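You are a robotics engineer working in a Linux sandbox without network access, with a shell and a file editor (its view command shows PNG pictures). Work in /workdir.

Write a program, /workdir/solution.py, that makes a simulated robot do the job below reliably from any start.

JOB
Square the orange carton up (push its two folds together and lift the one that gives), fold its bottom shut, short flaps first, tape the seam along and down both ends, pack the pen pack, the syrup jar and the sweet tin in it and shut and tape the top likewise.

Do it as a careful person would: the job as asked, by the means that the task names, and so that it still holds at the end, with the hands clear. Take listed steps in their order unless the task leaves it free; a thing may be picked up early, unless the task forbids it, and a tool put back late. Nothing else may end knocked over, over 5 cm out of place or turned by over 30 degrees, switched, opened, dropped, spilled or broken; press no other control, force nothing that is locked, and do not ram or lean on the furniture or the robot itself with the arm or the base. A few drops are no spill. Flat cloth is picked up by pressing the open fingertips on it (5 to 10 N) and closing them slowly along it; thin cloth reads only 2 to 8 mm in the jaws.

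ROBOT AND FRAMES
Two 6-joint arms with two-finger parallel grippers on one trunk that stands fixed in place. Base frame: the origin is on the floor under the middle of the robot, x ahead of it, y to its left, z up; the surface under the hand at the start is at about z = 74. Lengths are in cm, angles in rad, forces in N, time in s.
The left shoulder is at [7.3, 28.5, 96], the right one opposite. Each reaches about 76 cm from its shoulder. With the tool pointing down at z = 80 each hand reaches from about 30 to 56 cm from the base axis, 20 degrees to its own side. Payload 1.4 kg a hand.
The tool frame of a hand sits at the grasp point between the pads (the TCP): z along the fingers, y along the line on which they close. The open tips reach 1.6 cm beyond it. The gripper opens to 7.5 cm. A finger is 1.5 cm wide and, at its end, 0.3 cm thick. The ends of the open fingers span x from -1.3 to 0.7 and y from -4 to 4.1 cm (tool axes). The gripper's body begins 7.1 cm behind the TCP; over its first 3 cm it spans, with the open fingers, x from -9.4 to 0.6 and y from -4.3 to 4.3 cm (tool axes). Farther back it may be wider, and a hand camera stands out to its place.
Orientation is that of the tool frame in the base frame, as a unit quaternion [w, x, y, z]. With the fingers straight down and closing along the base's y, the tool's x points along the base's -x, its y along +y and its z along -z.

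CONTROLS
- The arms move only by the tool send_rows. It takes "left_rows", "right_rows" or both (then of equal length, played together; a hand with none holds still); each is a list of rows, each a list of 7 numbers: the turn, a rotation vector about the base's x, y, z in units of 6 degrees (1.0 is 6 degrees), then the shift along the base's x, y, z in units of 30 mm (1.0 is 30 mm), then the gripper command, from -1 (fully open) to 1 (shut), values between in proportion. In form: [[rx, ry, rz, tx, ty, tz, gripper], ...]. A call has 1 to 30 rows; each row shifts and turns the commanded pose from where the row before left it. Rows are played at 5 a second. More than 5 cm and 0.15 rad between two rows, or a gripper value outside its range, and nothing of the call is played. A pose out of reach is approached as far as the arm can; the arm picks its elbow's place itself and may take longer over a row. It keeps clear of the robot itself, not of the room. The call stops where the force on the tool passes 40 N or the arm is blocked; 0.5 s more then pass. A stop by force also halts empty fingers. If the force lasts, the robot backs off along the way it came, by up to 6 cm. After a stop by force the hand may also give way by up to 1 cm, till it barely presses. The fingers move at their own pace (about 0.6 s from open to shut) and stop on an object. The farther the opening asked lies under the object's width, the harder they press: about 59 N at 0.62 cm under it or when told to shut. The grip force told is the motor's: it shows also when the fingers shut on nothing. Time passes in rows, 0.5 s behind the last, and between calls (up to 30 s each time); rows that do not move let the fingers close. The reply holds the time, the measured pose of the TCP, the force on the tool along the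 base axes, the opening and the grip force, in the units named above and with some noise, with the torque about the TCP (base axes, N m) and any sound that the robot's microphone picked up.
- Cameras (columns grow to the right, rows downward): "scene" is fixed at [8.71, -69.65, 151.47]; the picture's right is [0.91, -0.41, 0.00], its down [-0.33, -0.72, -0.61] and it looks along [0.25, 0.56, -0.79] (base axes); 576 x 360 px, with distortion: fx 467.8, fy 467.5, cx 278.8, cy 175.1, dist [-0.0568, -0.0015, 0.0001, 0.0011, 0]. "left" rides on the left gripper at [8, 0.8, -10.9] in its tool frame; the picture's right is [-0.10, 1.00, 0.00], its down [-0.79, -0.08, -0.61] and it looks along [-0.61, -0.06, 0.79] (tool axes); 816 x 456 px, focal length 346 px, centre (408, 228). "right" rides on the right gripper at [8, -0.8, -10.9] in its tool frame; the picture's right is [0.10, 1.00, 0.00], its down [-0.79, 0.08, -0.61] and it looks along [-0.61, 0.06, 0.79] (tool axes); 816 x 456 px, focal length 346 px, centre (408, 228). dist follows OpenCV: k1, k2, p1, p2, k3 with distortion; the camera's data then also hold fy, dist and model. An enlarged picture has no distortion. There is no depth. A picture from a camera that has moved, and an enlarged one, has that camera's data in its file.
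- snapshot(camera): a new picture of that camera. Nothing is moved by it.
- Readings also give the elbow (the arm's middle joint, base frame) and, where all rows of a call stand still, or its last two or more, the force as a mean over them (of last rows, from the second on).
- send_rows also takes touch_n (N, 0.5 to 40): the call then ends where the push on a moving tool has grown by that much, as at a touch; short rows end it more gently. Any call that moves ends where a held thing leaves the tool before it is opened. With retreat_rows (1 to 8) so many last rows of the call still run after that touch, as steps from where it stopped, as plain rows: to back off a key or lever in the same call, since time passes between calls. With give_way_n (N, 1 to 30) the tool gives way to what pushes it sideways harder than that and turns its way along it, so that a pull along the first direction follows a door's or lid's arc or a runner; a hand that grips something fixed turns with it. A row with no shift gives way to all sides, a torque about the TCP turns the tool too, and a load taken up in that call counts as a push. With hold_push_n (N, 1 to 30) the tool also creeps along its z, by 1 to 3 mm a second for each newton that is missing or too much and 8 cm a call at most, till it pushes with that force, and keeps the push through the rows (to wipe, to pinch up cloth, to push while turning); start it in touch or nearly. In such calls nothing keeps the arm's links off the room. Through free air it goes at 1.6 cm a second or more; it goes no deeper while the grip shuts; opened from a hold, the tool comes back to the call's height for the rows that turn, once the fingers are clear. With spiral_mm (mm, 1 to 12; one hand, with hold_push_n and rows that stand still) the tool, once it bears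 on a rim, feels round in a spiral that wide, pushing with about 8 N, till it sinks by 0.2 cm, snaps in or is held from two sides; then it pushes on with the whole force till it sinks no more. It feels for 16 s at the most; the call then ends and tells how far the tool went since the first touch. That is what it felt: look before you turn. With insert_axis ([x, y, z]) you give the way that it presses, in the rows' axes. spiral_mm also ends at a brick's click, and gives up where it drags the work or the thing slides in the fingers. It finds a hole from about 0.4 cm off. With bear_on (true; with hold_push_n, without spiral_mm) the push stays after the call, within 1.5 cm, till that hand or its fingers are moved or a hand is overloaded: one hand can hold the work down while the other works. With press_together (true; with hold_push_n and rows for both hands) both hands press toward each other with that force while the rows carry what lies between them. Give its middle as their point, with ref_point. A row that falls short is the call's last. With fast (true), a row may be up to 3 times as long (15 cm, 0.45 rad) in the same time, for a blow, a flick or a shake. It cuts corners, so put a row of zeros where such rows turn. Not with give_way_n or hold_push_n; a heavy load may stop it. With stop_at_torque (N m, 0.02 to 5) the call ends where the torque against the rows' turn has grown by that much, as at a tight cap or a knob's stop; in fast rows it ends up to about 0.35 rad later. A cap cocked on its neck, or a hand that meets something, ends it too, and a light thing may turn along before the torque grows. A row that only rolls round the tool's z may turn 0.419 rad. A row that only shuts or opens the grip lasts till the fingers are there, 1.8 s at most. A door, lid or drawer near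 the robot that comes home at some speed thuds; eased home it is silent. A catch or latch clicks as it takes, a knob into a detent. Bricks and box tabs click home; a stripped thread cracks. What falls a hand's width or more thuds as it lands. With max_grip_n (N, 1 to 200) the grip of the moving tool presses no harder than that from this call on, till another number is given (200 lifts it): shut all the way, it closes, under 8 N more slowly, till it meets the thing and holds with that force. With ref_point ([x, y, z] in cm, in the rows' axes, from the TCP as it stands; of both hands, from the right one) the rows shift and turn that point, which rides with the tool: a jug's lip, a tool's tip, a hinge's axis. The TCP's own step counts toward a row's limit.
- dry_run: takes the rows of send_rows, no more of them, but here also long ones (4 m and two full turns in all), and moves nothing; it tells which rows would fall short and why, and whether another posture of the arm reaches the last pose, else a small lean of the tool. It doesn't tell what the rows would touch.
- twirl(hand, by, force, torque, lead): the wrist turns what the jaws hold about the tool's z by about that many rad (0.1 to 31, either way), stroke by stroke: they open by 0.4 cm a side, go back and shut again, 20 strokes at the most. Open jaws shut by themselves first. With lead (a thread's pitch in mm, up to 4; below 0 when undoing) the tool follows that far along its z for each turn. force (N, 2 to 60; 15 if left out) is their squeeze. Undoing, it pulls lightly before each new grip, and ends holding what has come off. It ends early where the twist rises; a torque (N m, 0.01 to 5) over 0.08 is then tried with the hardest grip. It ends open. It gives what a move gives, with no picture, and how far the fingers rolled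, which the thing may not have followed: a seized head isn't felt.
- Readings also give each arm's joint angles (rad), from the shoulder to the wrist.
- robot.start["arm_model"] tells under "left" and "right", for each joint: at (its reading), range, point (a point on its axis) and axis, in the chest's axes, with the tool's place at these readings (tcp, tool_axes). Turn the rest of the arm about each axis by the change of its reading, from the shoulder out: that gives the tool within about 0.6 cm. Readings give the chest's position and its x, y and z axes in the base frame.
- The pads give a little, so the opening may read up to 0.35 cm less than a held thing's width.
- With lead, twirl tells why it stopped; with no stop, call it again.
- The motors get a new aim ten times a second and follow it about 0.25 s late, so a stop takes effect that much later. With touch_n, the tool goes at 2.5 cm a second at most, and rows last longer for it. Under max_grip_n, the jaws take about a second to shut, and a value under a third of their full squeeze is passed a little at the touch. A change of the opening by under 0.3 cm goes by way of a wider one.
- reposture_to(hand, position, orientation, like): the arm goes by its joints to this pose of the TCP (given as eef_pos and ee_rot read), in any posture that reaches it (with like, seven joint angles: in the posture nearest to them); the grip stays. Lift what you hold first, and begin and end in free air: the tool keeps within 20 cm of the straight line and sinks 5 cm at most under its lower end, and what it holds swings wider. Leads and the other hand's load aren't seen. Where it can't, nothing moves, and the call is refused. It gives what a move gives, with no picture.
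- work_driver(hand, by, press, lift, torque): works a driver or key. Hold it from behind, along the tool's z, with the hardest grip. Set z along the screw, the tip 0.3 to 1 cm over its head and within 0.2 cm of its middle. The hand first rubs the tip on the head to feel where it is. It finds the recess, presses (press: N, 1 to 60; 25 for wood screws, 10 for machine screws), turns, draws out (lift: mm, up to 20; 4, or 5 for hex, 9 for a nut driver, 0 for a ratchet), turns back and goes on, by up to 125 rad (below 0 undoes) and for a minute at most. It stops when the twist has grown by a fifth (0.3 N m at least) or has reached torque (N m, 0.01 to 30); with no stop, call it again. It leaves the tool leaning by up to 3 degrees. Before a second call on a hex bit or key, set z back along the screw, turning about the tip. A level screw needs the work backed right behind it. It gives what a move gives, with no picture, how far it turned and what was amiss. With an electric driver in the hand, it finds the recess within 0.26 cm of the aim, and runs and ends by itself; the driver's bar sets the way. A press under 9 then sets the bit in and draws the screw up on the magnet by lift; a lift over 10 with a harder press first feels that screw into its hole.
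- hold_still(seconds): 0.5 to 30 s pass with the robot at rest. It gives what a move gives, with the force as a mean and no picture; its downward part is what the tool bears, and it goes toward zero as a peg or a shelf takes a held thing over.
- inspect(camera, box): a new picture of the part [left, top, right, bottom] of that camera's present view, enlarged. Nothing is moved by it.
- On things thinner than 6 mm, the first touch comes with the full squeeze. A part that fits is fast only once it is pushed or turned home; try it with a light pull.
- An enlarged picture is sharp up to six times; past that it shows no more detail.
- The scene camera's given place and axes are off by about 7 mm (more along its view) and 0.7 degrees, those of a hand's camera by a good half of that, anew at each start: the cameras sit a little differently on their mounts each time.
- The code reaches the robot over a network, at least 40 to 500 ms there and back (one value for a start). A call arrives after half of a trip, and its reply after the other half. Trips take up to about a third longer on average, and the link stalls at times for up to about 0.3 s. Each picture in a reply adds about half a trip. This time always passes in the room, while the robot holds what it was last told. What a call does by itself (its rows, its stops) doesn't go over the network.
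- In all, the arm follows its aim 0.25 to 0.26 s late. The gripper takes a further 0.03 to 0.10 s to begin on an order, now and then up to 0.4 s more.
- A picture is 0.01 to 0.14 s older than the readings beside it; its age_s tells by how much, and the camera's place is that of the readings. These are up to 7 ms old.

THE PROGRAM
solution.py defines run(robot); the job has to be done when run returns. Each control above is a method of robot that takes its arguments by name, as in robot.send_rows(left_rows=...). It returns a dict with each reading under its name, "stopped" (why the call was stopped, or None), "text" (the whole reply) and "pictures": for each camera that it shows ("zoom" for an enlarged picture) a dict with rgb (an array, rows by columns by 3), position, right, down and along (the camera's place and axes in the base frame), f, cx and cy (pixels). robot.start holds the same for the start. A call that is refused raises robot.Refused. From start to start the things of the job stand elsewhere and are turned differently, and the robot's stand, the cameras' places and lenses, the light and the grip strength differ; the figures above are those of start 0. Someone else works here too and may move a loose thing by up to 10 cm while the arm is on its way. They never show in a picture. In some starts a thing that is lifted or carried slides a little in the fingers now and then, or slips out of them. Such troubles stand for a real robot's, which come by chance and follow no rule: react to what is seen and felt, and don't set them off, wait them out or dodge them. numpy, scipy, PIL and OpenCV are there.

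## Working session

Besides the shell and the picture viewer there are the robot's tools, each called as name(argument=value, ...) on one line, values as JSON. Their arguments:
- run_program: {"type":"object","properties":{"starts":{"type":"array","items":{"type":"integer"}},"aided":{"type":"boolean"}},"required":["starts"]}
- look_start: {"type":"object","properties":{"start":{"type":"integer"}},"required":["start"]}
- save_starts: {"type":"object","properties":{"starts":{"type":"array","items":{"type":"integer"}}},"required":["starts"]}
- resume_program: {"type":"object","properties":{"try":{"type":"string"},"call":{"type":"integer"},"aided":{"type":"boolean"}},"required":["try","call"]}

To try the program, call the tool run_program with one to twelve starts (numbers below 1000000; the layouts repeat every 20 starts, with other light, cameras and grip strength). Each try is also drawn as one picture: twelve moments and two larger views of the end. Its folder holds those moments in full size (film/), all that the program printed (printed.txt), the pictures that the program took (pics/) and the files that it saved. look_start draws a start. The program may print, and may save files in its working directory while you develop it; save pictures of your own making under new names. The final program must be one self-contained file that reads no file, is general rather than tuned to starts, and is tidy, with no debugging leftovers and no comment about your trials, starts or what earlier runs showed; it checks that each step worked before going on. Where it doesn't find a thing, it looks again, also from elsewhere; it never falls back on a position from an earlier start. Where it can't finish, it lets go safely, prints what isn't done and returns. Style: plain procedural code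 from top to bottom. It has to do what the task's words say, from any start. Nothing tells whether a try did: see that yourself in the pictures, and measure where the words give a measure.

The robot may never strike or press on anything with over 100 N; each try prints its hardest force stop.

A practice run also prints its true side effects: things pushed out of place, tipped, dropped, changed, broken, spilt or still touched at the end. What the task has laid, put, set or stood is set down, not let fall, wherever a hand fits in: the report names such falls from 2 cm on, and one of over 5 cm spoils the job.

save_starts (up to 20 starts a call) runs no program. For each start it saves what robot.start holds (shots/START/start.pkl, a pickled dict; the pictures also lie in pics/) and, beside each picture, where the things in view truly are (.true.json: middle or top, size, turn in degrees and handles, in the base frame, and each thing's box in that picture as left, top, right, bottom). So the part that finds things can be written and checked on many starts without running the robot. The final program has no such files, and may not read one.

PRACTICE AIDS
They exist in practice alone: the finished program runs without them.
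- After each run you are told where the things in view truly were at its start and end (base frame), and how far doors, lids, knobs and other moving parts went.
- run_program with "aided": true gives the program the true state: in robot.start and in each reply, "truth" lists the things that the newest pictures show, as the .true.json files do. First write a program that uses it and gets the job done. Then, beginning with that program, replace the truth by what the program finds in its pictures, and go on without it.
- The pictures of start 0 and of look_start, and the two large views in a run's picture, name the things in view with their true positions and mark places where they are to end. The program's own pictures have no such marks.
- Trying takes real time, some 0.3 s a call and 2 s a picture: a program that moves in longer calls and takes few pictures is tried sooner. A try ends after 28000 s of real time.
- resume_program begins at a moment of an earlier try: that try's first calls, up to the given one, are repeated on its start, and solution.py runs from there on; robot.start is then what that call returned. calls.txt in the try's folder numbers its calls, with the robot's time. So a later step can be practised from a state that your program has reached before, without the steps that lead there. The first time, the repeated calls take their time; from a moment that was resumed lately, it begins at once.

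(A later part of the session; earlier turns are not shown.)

```bash
cd /workdir && cat dev/geo.py && cat solution.py | tail -80
```

```text
import sys
sys.path.insert(0,'/workdir/dev')
from kin import *
np.set_printoptions(precision=2,suppress=True,linewidth=200)
def heading(deg): return vec(np.cos(np.radians(deg)), np.sin(np.radians(deg)), 0)
def down(yaw): return turn(Z, yaw) @ aim(-Z, Y)
def slant(way,lean,yaw):
    "fingers lean so that the tips point toward heading 'way'; yaw as for down()"
    return turn(heading(way+90),-lean)@down(yaw)
def at(p,R): return (p-R[:,2]*1.6,R)
def seg(a,b,n): return [vec(*a)+(vec(*b)-vec(*a))*k/(n-1) for k in range(n)]
def hand_points(h,gap=0):
    s=1 if h=='left' else -1;P=[]
    for y in(-4.3,0,4.3): P+=[(*p,0) for p in seg((-9.4,y,-7.1),(.6,y,-7.1),5)]
    for sy in(-1,1):
        P+=[(*p,0) for p in seg((.6,sy*(gap/2+.5),-2.5),(.6,sy*min(gap/2+2,4.3),-7),3)]
        P+=[(*p,0) for p in seg((-2.5,sy*(gap/2+.5),-2.5),(-6,sy*min(gap/2+2,4.3),-7),3)]
    P+=[(8,.8*s,-10.9,1.8),(5,0,-12,.6),(2,0,-13,.6),(-4.4,0,-12,3.2),(-4.4,0,-16.6,4.2)]
    return np.array(P,float)
def links(h,p,R):
    q=ik(h,p,R);R0=rot_z(q[0]);el=BASE[h]+R0@(2*X+rot_y(q[1])@Z*UPPER);w4=el+R0@rot_y(q[1]+q[2]-BEND)@Z*FORE
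    return el,w4
def body(h,p,R,gap=0):
    H=hand_points(h,gap);el,w4=links(h,p,R)
    return np.vstack([np.c_[p+H[:,:3]@R.T,H[:,3]]]+[[*(w4*(1-a)+el*a),4] for a in(0,.2,.4,.6,.8,1)])
def panel_gap(B,panels):
    m=99
    for o,a,b in panels:
        d=B[:,:3]-o;u=np.clip(d@a/(a@a),0,1);v=np.clip(d@b/(b@b),0,1)
        m=min(m,(np.linalg.norm(d-u[:,None]*a-v[:,None]*b,axis=1)-B[:,3]).min())
    return m
def carton(c,seam,top,near=0,far=0,left=0,right=0):
    "c: xy; top: z of the long flaps' hinge"
    s,w=heading(seam),heading(seam+90);c=vec(c[0],c[1],top);out=[]
    for n,t,dn,dt,a,dz in((-s,w,10.5,7.5,near,-.35),(s,w,10.5,7.5,far,-.35),(w,s,7.5,10.5,left,0),(-w,s,7.5,10.5,right,0)):
        o=c+n*dn-t*dt+Z*dz;a=np.radians(a)
        out+=[(o,t*2*dt,Z*(TABLE-o[2])),(o,t*2*dt,7.5*(Z*np.cos(a)-n*np.sin(a)))]
    return out
def guard(h,p,R):
    s=1 if h=='left' else -1;el,w4=links(h,p,R)
    T=np.array([(0,0,0,1),(-1,0,-3,1.5),(-8,4,-7.5,1.8),(-8,-4,-7.5,1.8),(-1,4,-7.5,1.8),(-1,-4,-7.5,1.8),(-4.4,0,-9,5),(-4.6,0,-17.4,7),(8,.8*s,-10.9,2),(4,0,-12,1.5)])
    return np.vstack([np.c_[p+T[:,:3]@R.T,T[:,3]]]+[[*(w4*(1-a)+el*a),4.5] for a in(0,.25,.5,.75,1)])
def apart(A,B): return (np.linalg.norm(A[:,None,:3]-B[None,:,:3],axis=2)-A[:,None,3]-B[None,:,3]).min()
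ROLLER=vec(14.15,-5,0)
def gun_axes(fwd,theta):
    f=heading(fwd);t=np.radians(theta)
    gx=-Z*np.cos(t)+f*np.sin(t);gy=-Z*np.sin(t)-f*np.cos(t)
    return np.column_stack([gx,gy,np.cross(gx,gy)])
def gun_tool(p,Rg,grip,beta): return p+Rg@(grip-ROLLER),Rg@turn(Y,-beta)@aim(-Z,Y)
def gun_body(p,Rg):
    T=np.array([(x,-2,0,1.9) for x in np.arange(-14,-2,2)]+[(3.6+3.5*np.cos(a),.85+3.5*np.sin(a),z,2.1) for a in np.arange(0,6.2,.7) for z in(-1,1)]+[(x,-3.5,-1.5,1.5) for x in(-3,0,9,12)]+[(14,-5,z,1.3) for z in(-1.6,0,1.6)])
    return np.c_[p+(T[:,:3]-ROLLER)@Rg.T,T[:,3]]
    return follow(P,**kw)
def swing(goals,gaps=None):
    "joint-space move"
    q0={h:ik(h,*S['cmd'][h]) for h in goals};q1={h:ik(h,*goals[h]) for h in goals}
    n=int(max(np.abs(q1[h]-q0[h]).max() for h in goals)/.1)+1
    return both([{h:fk(h,q0[h]+(q1[h]-q0[h])*k/n) for h in goals} for k in range(1,n+1)],gaps,step=4.5,ang=.145)
def boxpose():
    "centre (z of the long flaps' hinge) and seam heading from the truth"
    T=S['truth'];a=vec(*T['orange carton']['centre']);b=vec(*T['back wall']['centre'])
    if not {'orange carton','back wall'}<=S['seen']: say('stale box')
    return (a+b)/2+Z*5.55,(T['orange carton']['yaw']+70)%180-70
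def over(H,n,a,r): return H+r*(Z*np.cos(np.radians(a))+n*np.sin(np.radians(a)))
def push(h,p,R,F): return bearing(h,*at(p,R),F,p)
def flap_cmd(h,H,n,a,r,F,R): return push(h,over(H,n,a,r),R,over(0,n,a+90,F))
AWAY={'right':fk('right',vec(-.3,-.9,2.2,1.3,1.57,0)),'left':fk('left',vec(0,-.9,2.2,1.3,1.57,0))}
def crease(sg,la,g=1.0,h='left'):
    snap();c,yaw=boxpose();s=heading(yaw);w=heading(yaw+90);H=c+s*sg*10.6-Z*.35+w*2;n=-s*sg
    R=turn(w,-la*sg)@turn(s,-22)@down(yaw-90);R0=turn(s,-12)@R
    y=R[:,1]*np.sign(R[:,1]@n)
    def inner(x,z,F=0,g=7.5): p=H+n*x+Z*z;return bearing(h,*at(p-y*g/2,R),-Z*F,p)
    swing({h:at(H+Z*9.5,R0)},{h:7.5})
    both([{h:inner(3.5,5.5)}])
    both([{h:inner(*a)} for a in((3.8,3.3,1),(4.7,1.8,4),(5,0,5),(4.7,-2,5),(4.2,-3.5,5))],step=1)
    P=[]
    for k in np.linspace(7.5,g,12): P+=[(*inner(min(k-.3,4.2),-3.5,3,k),1-k/3.75)]
    r=follow({h:P+P[-1:]*2},max_grip_n=25)
    if r['stopped']: follow({h:line(S['cmd'][h],P[-1],P[-1][2])+P[-1:]*4})
    snap();state(flaps(),[h])
    follow({h:[(*inner(min(k-.3,5),-3.3,1,k),1-k/3.75) for k in np.linspace(g,7.5,7)]})
    both([{h:inner(6,0)},{h:inner(6,3)},{h:at(H+Z*9.5,R0)}],{h:7.5});snap();state(flaps(),[h])
def longflaps():
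    snap();c,yaw=boxpose();w=heading(yaw+90);sg={'left':1,'right':-1}
    R={'left':slant(yaw-70,42,yaw),'right':slant(yaw+55,45,yaw-20)}
    def P(a,r,F=0): return {h:flap_cmd(h,c+w*sg[h]*7.8,-w*sg[h],a,r,F,R[h]) for h in R}
    swing(P(-20,11),{'left':0,'right':0});both([P(-30,7)],max_grip_n=200)
    both([P(-5,6),P(10,5.5,3),P(25,5.5,5)],step=1);snap();state(flaps())
    both([P(45,5.5,6),P(70,5.5,7)],step=1);snap();state(flaps())
    both([P(90,5.5,8)],step=1);zoom(c,36);state(flaps())
    both([P(60,5.5),P(30,6),P(0,9)],step=2)
    swing({'right':AWAY['right']},{'right':7.5});zoom(c,36);state(flaps(),[])
GRIP=vec(-5.5,-2,0)
def getgun(G,yaw,beta):
    h='right';Rg=turn(Z,yaw)
    p,R=gun_tool(G+Rg@ROLLER,Rg,GRIP,beta)
    swing({h:(p+Z*8,R)});go(h,p,R,step=1.5);go(h,gap=0);go(h)
    both([{h:gun_cmd(G+Rg@ROLLER+Z*z,Rg,GRIP,beta)} for z in(0,3,25)],step=2);state('lift',[h])
FLIP=turn(Y,-25)@aim(-Z,Y)@turn(Z,180)
def fgun(p,Rg,F=np.zeros(3),wt=4.3):
    return loaded('right',p+Rg@(GRIP-ROLLER),Rg@FLIP,[(Z*wt,p+Rg@(vec(2.5,-.3,0)-ROLLER)),(F,p)])
def fgun_now():
    h='right';p,R=pose(h);Rg=R@FLIP.T;a=p-Rg@(GRIP-ROLLER)
    q=joints(h,S['r']);J=jacobian(h,q);d=(ik(h,*S['cmd'][h])-q)*STIFF
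    d-=J.T@np.r_[Z*4.3,np.cross(a+Rg@(vec(2.5,-.3,0)-ROLLER)-p,Z*4.3)]
    Jp=J[:3]+np.cross(J[3:].T,a-p).T;w=1/vec(70,110,110,8,8,8)
    return a,Rg,np.linalg.lstsq(Jp.T*w[:,None],d*w,rcond=None)[0]
def gstate(tag,c,yaw):
    a,Rg,F=fgun_now();M=turn(Z,yaw);T=S['truth']
    say(S['n'],tag,'roller',fmt((a-c)@M),'th%.0f'%np.degrees(np.arctan2(-Rg[:,0]@M[:,0],-Rg[2,0])),'F',fmt(F@M),'LF',fmt(felt('left')@M),flaps(),'C',fmt(T['orange carton']['centre']),T['orange carton']['yaw'],T['orange carton']['tilt'],[(k,v) for k,v in S['r'].items() if not k.startswith(('left','right','time','chest','text','pictures','truth','stop'))])
def run(robot):
    begin(robot)
    both([{h:(S['cmd'][h][0]+vec(7,0,0),S['cmd'][h][1]) for h in BASE}],step=1);snap()
    c,yaw=boxpose();c[2]=93.1;s=heading(yaw);w=heading(yaw+90);h='right';say(c,yaw);state()
    def G(a,z,th,fs=0,fz=0): return {h:fgun(c+s*a+Z*z,gun_axes(yaw+180,th),s*fs+Z*fz)}
    def do(tag,*pts,step=1,z=True):
        both([G(*p) for p in pts],step=step);z and zoom(c-s*10,24);gstate(tag,c,yaw)
    both([G(13.5,0,-8),G(13.5,-5,-8)])
    do('up',(11.7,-5,-8),(11.6,-5,-8,-4),(11.6,-.5,-8,-4),(11.6,-.5,-8,-1),z=0)
    do('top',(11.6,.6,-8),(10.8,1.5,-8),(9.5,1.4,-8),(9.5,1.2,-8,0,-3),(6,1.2,-8,0,-3),z=0)
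    L='left';R=slant(yaw,30,yaw);R2=slant(yaw-50,55,yaw-70)
    both([{L:at(c-s*a+Z*z+w*b,R)} for a,z,b in((5,0,0),(5.5,2,1),(7,2,12))])
    swing({L:at(c+s*2+w*15+Z*3,R2)},{L:0})
    do('top',(-4,1.2,-35,-.5,-4),(-9.5,1.2,-52,-.5,-4))
    both([{L:push(L,c+s*4+w*0+Z*z,R2,-Z*F)} for z,F in((3,0),(0,0),(0,15))],step=1)
    do('round',(-9.5,1.2,-52),(-11.2,1.3,-55),(-12.6,.3,-55),(-12.6,-1,-55))
    do('press',(-12,-1,-55,4))
    for z in(-3,-5,-7): do('down',(-12,z,-55,4))
    for t in(-40,-30,-20,-10): do('cut',(-12.3,-7,t,4))
    do('off',(-14,-7,-10),(-16,-7,-10))
    do('off',(-20,-7,-10))
    do('off',(-18,10,-15))
```

```bash
cd /workdir && ./lg 041 && ./lg 040 && ./lg 043 && ./sheet 41 3 0 12 1
```

```text
143 left up roller (6.9 0.3 1.4) th-9 F (-0.4 -0.1 -2.8) LF (-0.6 0.1 1.3) r90 l94 f90 b90 C (38.9 12.5 87.1) 162.0 90 [('heard', 'rip')]
room [np.float64(-0.33)]
STOP None [('left hand out of reach, approached as far as the arm can', 'row 16 (row 16: joint 4 at its end (1 is at the shoulder); short by 0.7 cm and 0.07 rad)')]
147 top roller (-9.6 -0.0 1.4) th-51 F (-0.0 0.5 -3.7) LF (0.0 -0.1 -0.2) r90 l94 f90 b90 C (38.9 12.5 87.1) 162.0 90 [('heard', 'rip')]
room [np.float64(0.03)]
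STOP None [('right hand out of reach, approached as far as the arm can', "row 4 (row 4: the arm would meet the robot's body; short by 0.6 cm and 0.017 rad)")]
150 round roller (-9.4 -0.1 1.6) th-52 F (1.6 0.7 -4.6) LF (-0.2 -0.3 -16.0) r90 l94 f90 b90 C (38.9 12.5 87.1) 162.0 90 []
STOP None [('right hand out of reach, approached as far as the arm can', "row 1 (row 1: the arm would meet the robot's body; short by 0.8 cm and 0.105 rad)")]
152 down roller (-9.4 -0.1 1.6) th-52 F (1.6 0.7 -4.6) LF (-0.2 -0.3 -16.0) r90 l94 f90 b90 C (38.9 12.5 87.1) 162.0 90 []
154 cut roller (-6.3 -0.2 1.5) th-45 F (3.7 3.7 -10.4) LF (-0.2 -0.3 -16.0) r90 l94 f90 b90 C (38.9 12.5 87.1) 162.0 90 [('heard', 'rip')]
156 cut roller (-4.8 2.2 1.8) th-27 F (2.8 6.7 -12.1) LF (-0.2 -0.3 -16.0) r90 l94 f90 b90 C (38.9 12.5 87.1) 162.0 90 [('heard', 'rip')]
158 off roller (-17.4 1.2 5.6) th-16 F (-0.0 4.0 -6.1) LF (-0.1 -0.5 -16.4) r90 l94 f90 b90 C (38.9 12.5 87.1) 162.0 90 [('heard', 'snap')]
160 off roller (-17.4 1.4 12.6) th-16 F (-0.2 3.7 -5.0) LF (-0.2 -0.5 -16.3) r90 l94 f90 b90 C (38.9 12.5 87.1) 162.0 90 []
162 away roller (15.7 -31.6 7.6) th-28 F (9.2 3.5 -11.3) LF (-0.2 -0.5 -16.3) r90 l94 f90 b90 C (38.9 12.5 87.1) 162.0 90 []
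163 277.6 s snapshot
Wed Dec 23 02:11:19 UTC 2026
138 up roller (12.2 -0.6 -0.5) th-9 F (-1.4 1.0 -0.5) LF (1.7 0.2 -20.6) r90 l94 f89 b90 C (38.9 12.6 87.1) 162.0 90 [('heard', 'rip, rip')]
140 round roller (10.3 0.0 1.8) th-9 F (-0.2 0.2 -0.1) LF (1.7 0.3 -20.5) r90 l94 f90 b90 C (38.9 12.6 87.1) 162.0 90 []
142 top3 roller (6.9 0.1 1.6) th-9 F (-0.3 0.0 -2.9) LF (1.6 0.5 -20.2) r90 l94 f90 b90 C (38.9 12.4 87.1) 162.0 90 [('heard', 'rip')]
144 top7 roller (4.6 0.0 1.5) th-10 F (-0.7 0.1 -6.8) LF (1.8 0.5 -20.5) r90 l94 f90 b90 C (38.9 12.4 87.1) 162.0 90 [('heard', 'rip, rip')]
STOP None [('left hand out of reach, approached as far as the arm can', 'row 5 (row 5: the arm would meet the other arm; short by 1.0 cm and 0.0 rad)')]
146 left up roller (4.6 0.0 1.5) th-10 F (-0.7 0.1 -6.8) LF (-0.0 -0.0 -0.0) r90 l94 f90 b90 C (38.9 12.4 87.1) 162.0 90 []
STOP None [('left hand out of reach, approached as far as the arm can', 'row 1 (row 1: the arm would meet the other arm; short by 0.6 cm and 0.052 rad)')]
STOP None [('left hand out of reach, approached as far as the arm can', 'row 1 (row 1: the arm would meet the other arm; short by 0.5 cm and 0.122 rad)')]
STOP None [('right hand out of reach, approached as far as the arm can', 'row 1 (row 1: the arm would meet the other arm; short by 0.9 cm and 0.035 rad)')]
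150 top roller (4.5 0.0 1.5) th-10 F (-0.3 -0.0 -4.2) LF (0.1 0.0 -0.2) r90 l94 f90 b90 C (38.9 12.4 87.1) 162.0 90 []
STOP None [('right hand out of reach, approached as far as the arm can', 'row 1 (row 1: the arm would meet the other arm; short by 1.0 cm and 0.035 rad)')]
152 round roller (4.5 0.0 1.5) th-10 F (-0.3 -0.0 -4.2) LF (0.1 0.0 -0.2) r90 l94 f90 b90 C (38.9 12.4 87.1) 162.0 90 []
STOP None [('right hand out of reach, approached as far as the arm can', 'row 1 (row 1: the arm would meet the other arm; short by 1.0 cm and 0.035 rad)')]
154 down roller (4.5 0.0 1.5) th-10 F (-0.3 -0.0 -4.2) LF (0.1 0.0 -0.2) r90 l94 f90 b90 C (38.9 12.4 87.1) 162.0 90 []
STOP None [('right hand out of reach, approached as far as the arm can', 'row 1 (row 1: the arm would meet the other arm; short by 1.0 cm and 0.017 rad)')]
156 cut roller (4.5 0.0 1.5) th-10 F (-0.3 -0.0 -4.2) LF (0.1 0.0 -0.2) r90 l94 f90 b90 C (38.9 12.4 87.1) 162.0 90 []
STOP None [('right hand out of reach, approached as far as the arm can', 'row 1 (row 1: the arm would meet the other arm; short by 1.0 cm and 0.017 rad)')]
158 cut roller (4.5 0.0 1.5) th-10 F (-0.3 -0.1 -4.2) LF (0.1 0.0 -0.2) r90 l94 f90 b90 C (38.9 12.4 87.1) 162.0 90 []
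STOP None [('right hand out of reach, approached as far as the arm can', 'row 1 (row 1: the arm would meet the other arm; short by 1.0 cm and 0.0 rad)')]
160 off roller (4.5 0.0 1.5) th-10 F (-0.3 -0.1 -4.2) LF (0.1 0.0 -0.2) r90 l94 f90 b90 C (38.9 12.4 87.1) 162.0 90 []
160 254.1 s inspect
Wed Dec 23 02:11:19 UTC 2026
155 35.8 s dry_run
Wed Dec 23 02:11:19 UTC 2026
/workdir/runs/041_start18 10
```

View /workdir/v/a.png

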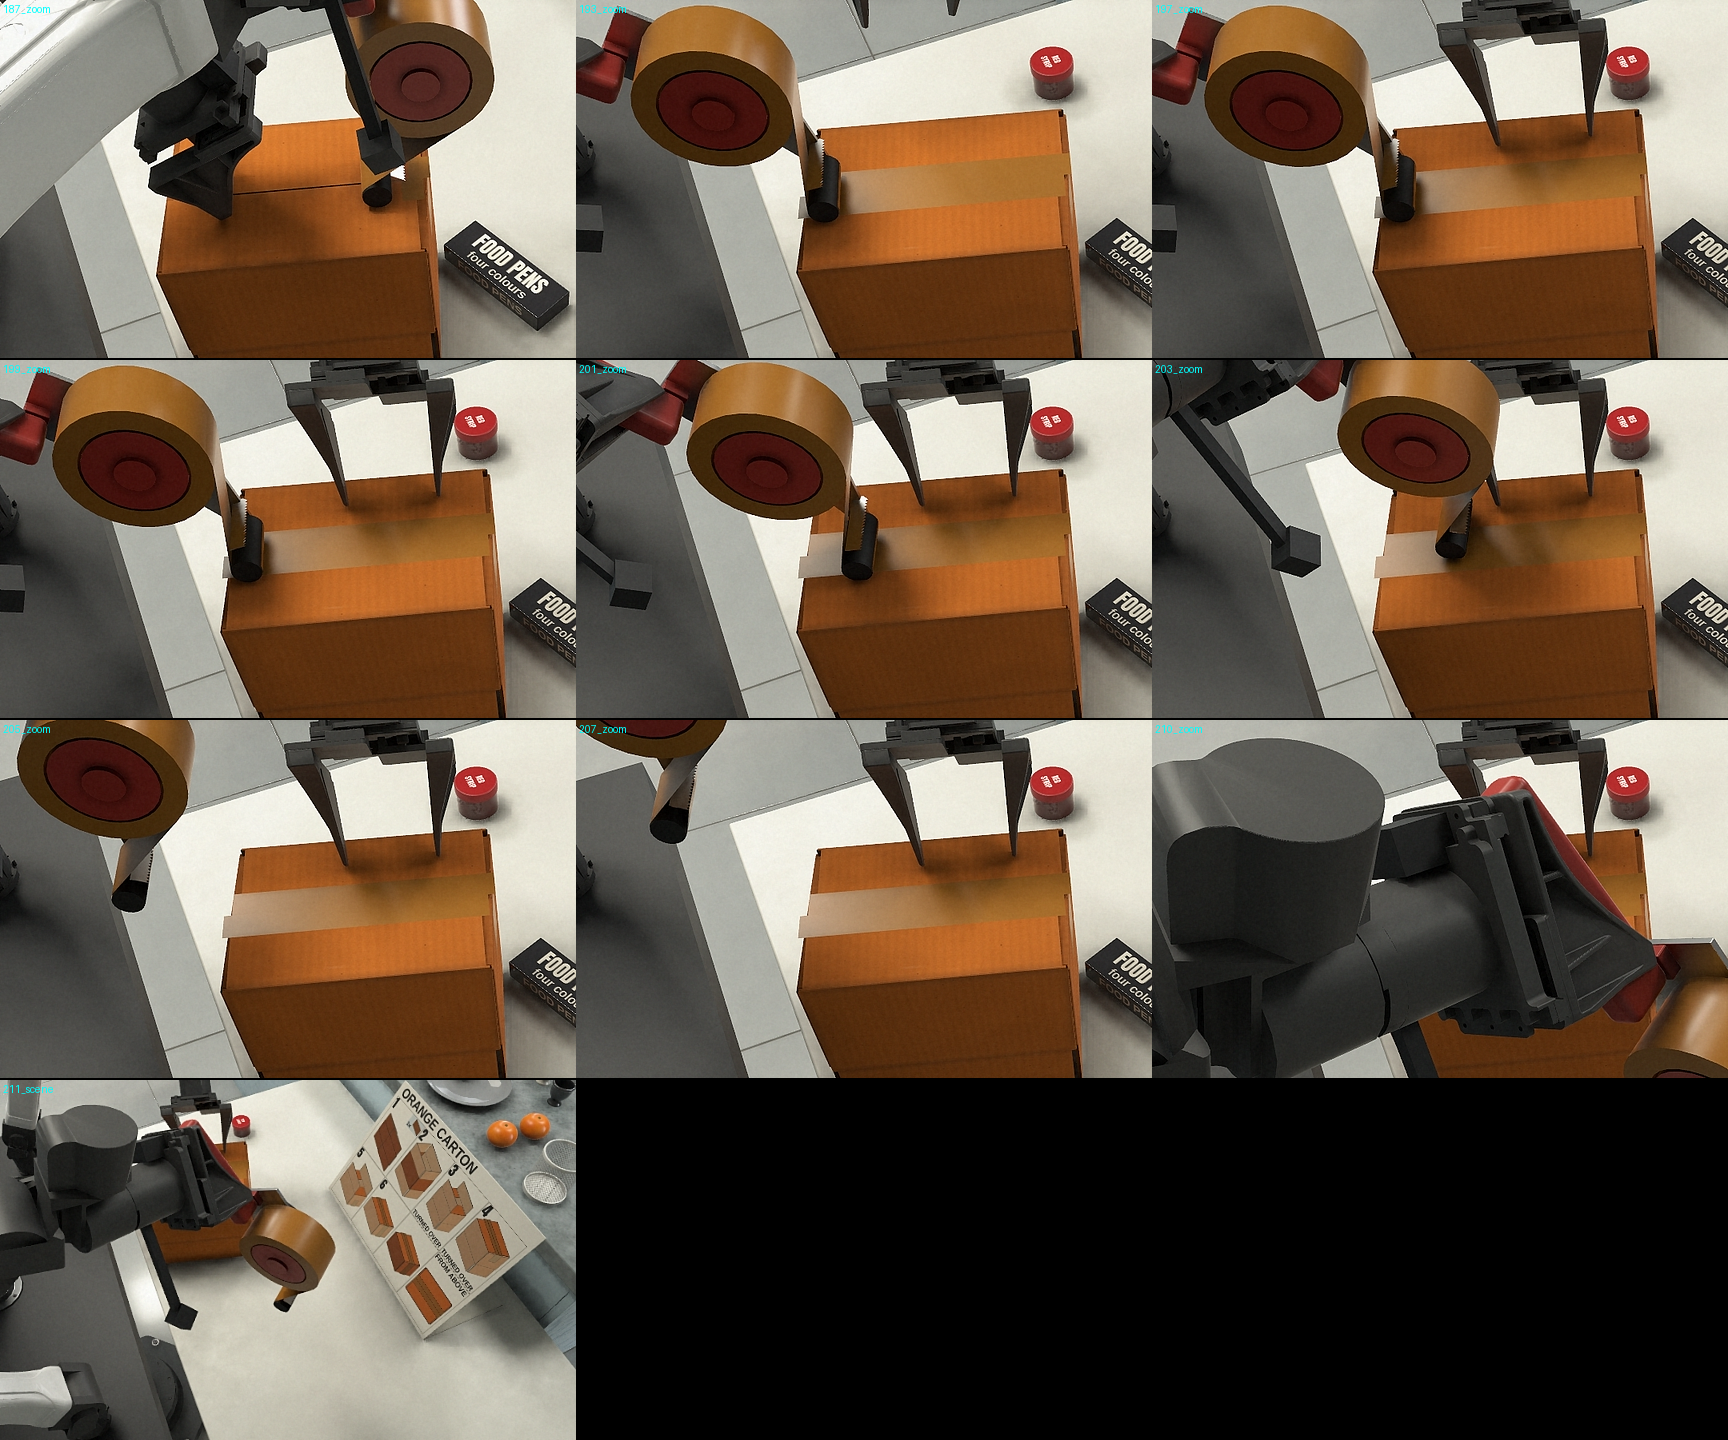

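View /workdir/start0/pics/000_scene.png

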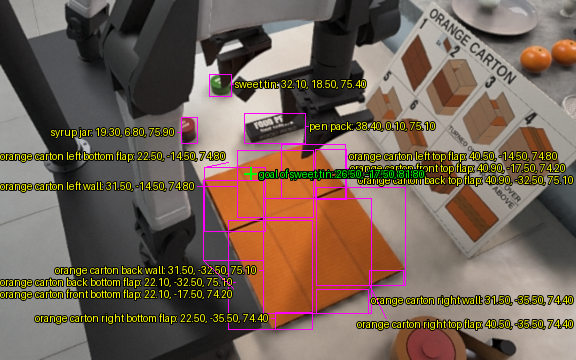

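```bash
cd /workdir && ls runs/038_start18 runs/038_start18/* | head -40; ./lg 038; cat dev/s4.py; python3 - <<'E'
from PIL import Image
W=Image.new('RGB',(5*384,4*240))
import glob
for k in range(20):
    W.paste(Image.open(glob.glob(f'shots/{k}/pics/*scene.png')[0]).convert('RGB').resize((384,240),Image.LANCZOS),(k%5*384,k//5*240))
W.save('v/b.png')
E
```

```text
runs/038_start18/calls.txt
runs/038_start18/film.png
runs/038_start18/log.pkl
runs/038_start18/log.txt
runs/038_start18/printed.txt
runs/038_start18/solution.py

runs/038_start18:
calls.txt
film
film.png
log.pkl
log.txt
pics
printed.txt
solution.py

runs/038_start18/film:
00_156s.png
01_167s.png
02_173s.png
03_173s.png
04_183s.png
05_188s.png
06_199s.png
07_210s.png
08_215s.png
09_215s.png
10_225s.png
11_231s.png

runs/038_start18/pics:
145_zoom.json
145_zoom.png
146_scene.json
146_scene.png
151_scene.json
151_scene.png
161_right.json
161_right.png
room [np.float64(0.68), np.float64(0.0)]
room [np.float64(-0.0), np.float64(-0.0)]
113 r90 l94 f49 b47 L(42.8 17.7 96.8) F(0.3 1.3 0.7)  R(17.4 -33.5 101.9) F(0.2 -0.2 -0.1)  bb=47 bt=-1 fb=49 ft=1 lb=94 rb=90 rw=87 C(39.0 12.5 87.1)162,90
(array([36.4,  5.3, 92.6]), -18.0)
{'name': 'red tape gun', 'centre': [37.8, -44.7, 76.9], 'size': [30.7, 12.5, 5.8], 'yaw': 42.0, 'tilt': 0, 'foot_top_z': [74.0, 79.8], 'handles': [[32.0, -52.2, 76.9]]}
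room [np.float64(0.04)]
130  L(42.8 17.7 96.9) F(0.2 1.0 0.5)  R(51.1 0.4 118.7) F(0.4 0.9 4.8) g2.17 bb=47 fb=49 ft=1 lb=94 rb=90 rw=87 C(39.0 12.5 87.1)162,90
{'name': 'red tape gun', 'centre': [53.6, -0.4, 112.5], 'size': [30.7, 12.5, 5.8], 'yaw': -5.0, 'tilt': 92, 'foot_top_z': [96.4, 128.6], 'handles': [[50.7, 0.2, 121.5]]}
[51.1  0.4 98.8] [ 53.7  -0.5 113.6] [ 0.1  0.8 -0.2]
room [np.float64(0.04)]
135 r90 l94 f89 b90 L(30.1 7.3 94.4) F(1.7 -0.5 -20.9) g4.94 R(50.9 0.4 119.1) F(0.8 1.5 4.7) g2.17 bb=90 fb=89 lb=94 rb=90 rw=87 C(39.0 12.6 87.1)162,90
135 230.9 s inspect
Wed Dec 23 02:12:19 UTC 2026
from geo import *
import itertools
c=vec(39,5,0);seam=-15;s=heading(seam);w=heading(seam+90);GRIP=vec(-5.5,-2,0)
def right(top,a,z,th):
    p0=c+Z*(top+z)+s*a;Rg=gun_axes(180+seam,th);p,R=gun_tool(p0,Rg,GRIP,25);R=R@turn(Z,180)
    return guard('right',p,R),gun_body(p0,Rg)
def search(name,spots,Rs,phases,gap):
    out=[];RR={top:[right(top,*ph) for ph in phases] for top in(92.9,85.6)}
    for (a,b),(key,R) in itertools.product(spots,Rs):
        m=9;d=g=k=99
        for top in RR:
            P=at(c+s*a+w*b+Z*top,R);m=min(m,room('left',*P),room('left',P[0]+Z*7,R))
            if m<.15:break
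            B=body('left',*P,gap);G=guard('left',*P);k=min(k,panel_gap(B,carton(c,seam,top,90,90,90,90)),panel_gap(B,[(vec(-10,-45,92),X*25,Y*90),(vec(-10,-45,88),X*25,Y*90)]))
            for gr,gb in RR[top]: d=min(d,apart(G,gr));g=min(g,apart(B,gb))
        else: out.append((min(m*8,d,g,k+1),m,d,g,k,a,b,*key))
    print(name)
    for o in sorted(out)[::-1][:5]: print('  ',np.array(o))
across=[((la,lw,y),turn(w,-la)@turn(s,lw)@down(seam+y)) for la in range(-30,61,10) for lw in(0,) for y in(0,180,30,-30,150,-150)]
search('A both flaps near end',[(a,0) for a in(-8,-6,-4,-2,0)],across,[(13,-5,-8),(12,1,-8),(8,1.2,-8)],5)
along=[((la,lw,y),turn(s,lw)@down(seam+y)) for la in(0,) for lw in range(-70,1,10) for y in(90,-90)]
search('B left flap',[(a,b) for a in(-4,0,4) for b in(5.5,)],along,[(8,1.2,-8),(4,1.2,-15),(0,1.2,-25),(-4,1.2,-35),(-8,1.2,-45),(-12,1,-55),(-12,-5,-55),(-13,-5,-25)],7.5)
search('C far end',[(a,0) for a in(2,4,6)],along+across,[(-8,1.2,-45),(-12,1,-55),(-12,-5,-55),(-13,-5,-25)],7.5)
for yaw in(40,50,60,70):
  for g in((33,-53),(36,-50),(33,-46),(34,-58)):
    R=turn(Z,yaw)@turn(Y,-25)@aim(-Z,Y);print(yaw,g,np.array([room('right',vec(*g,z),R@turn(Z,f)) for f in(0,180) for z in(77,86)]))
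```

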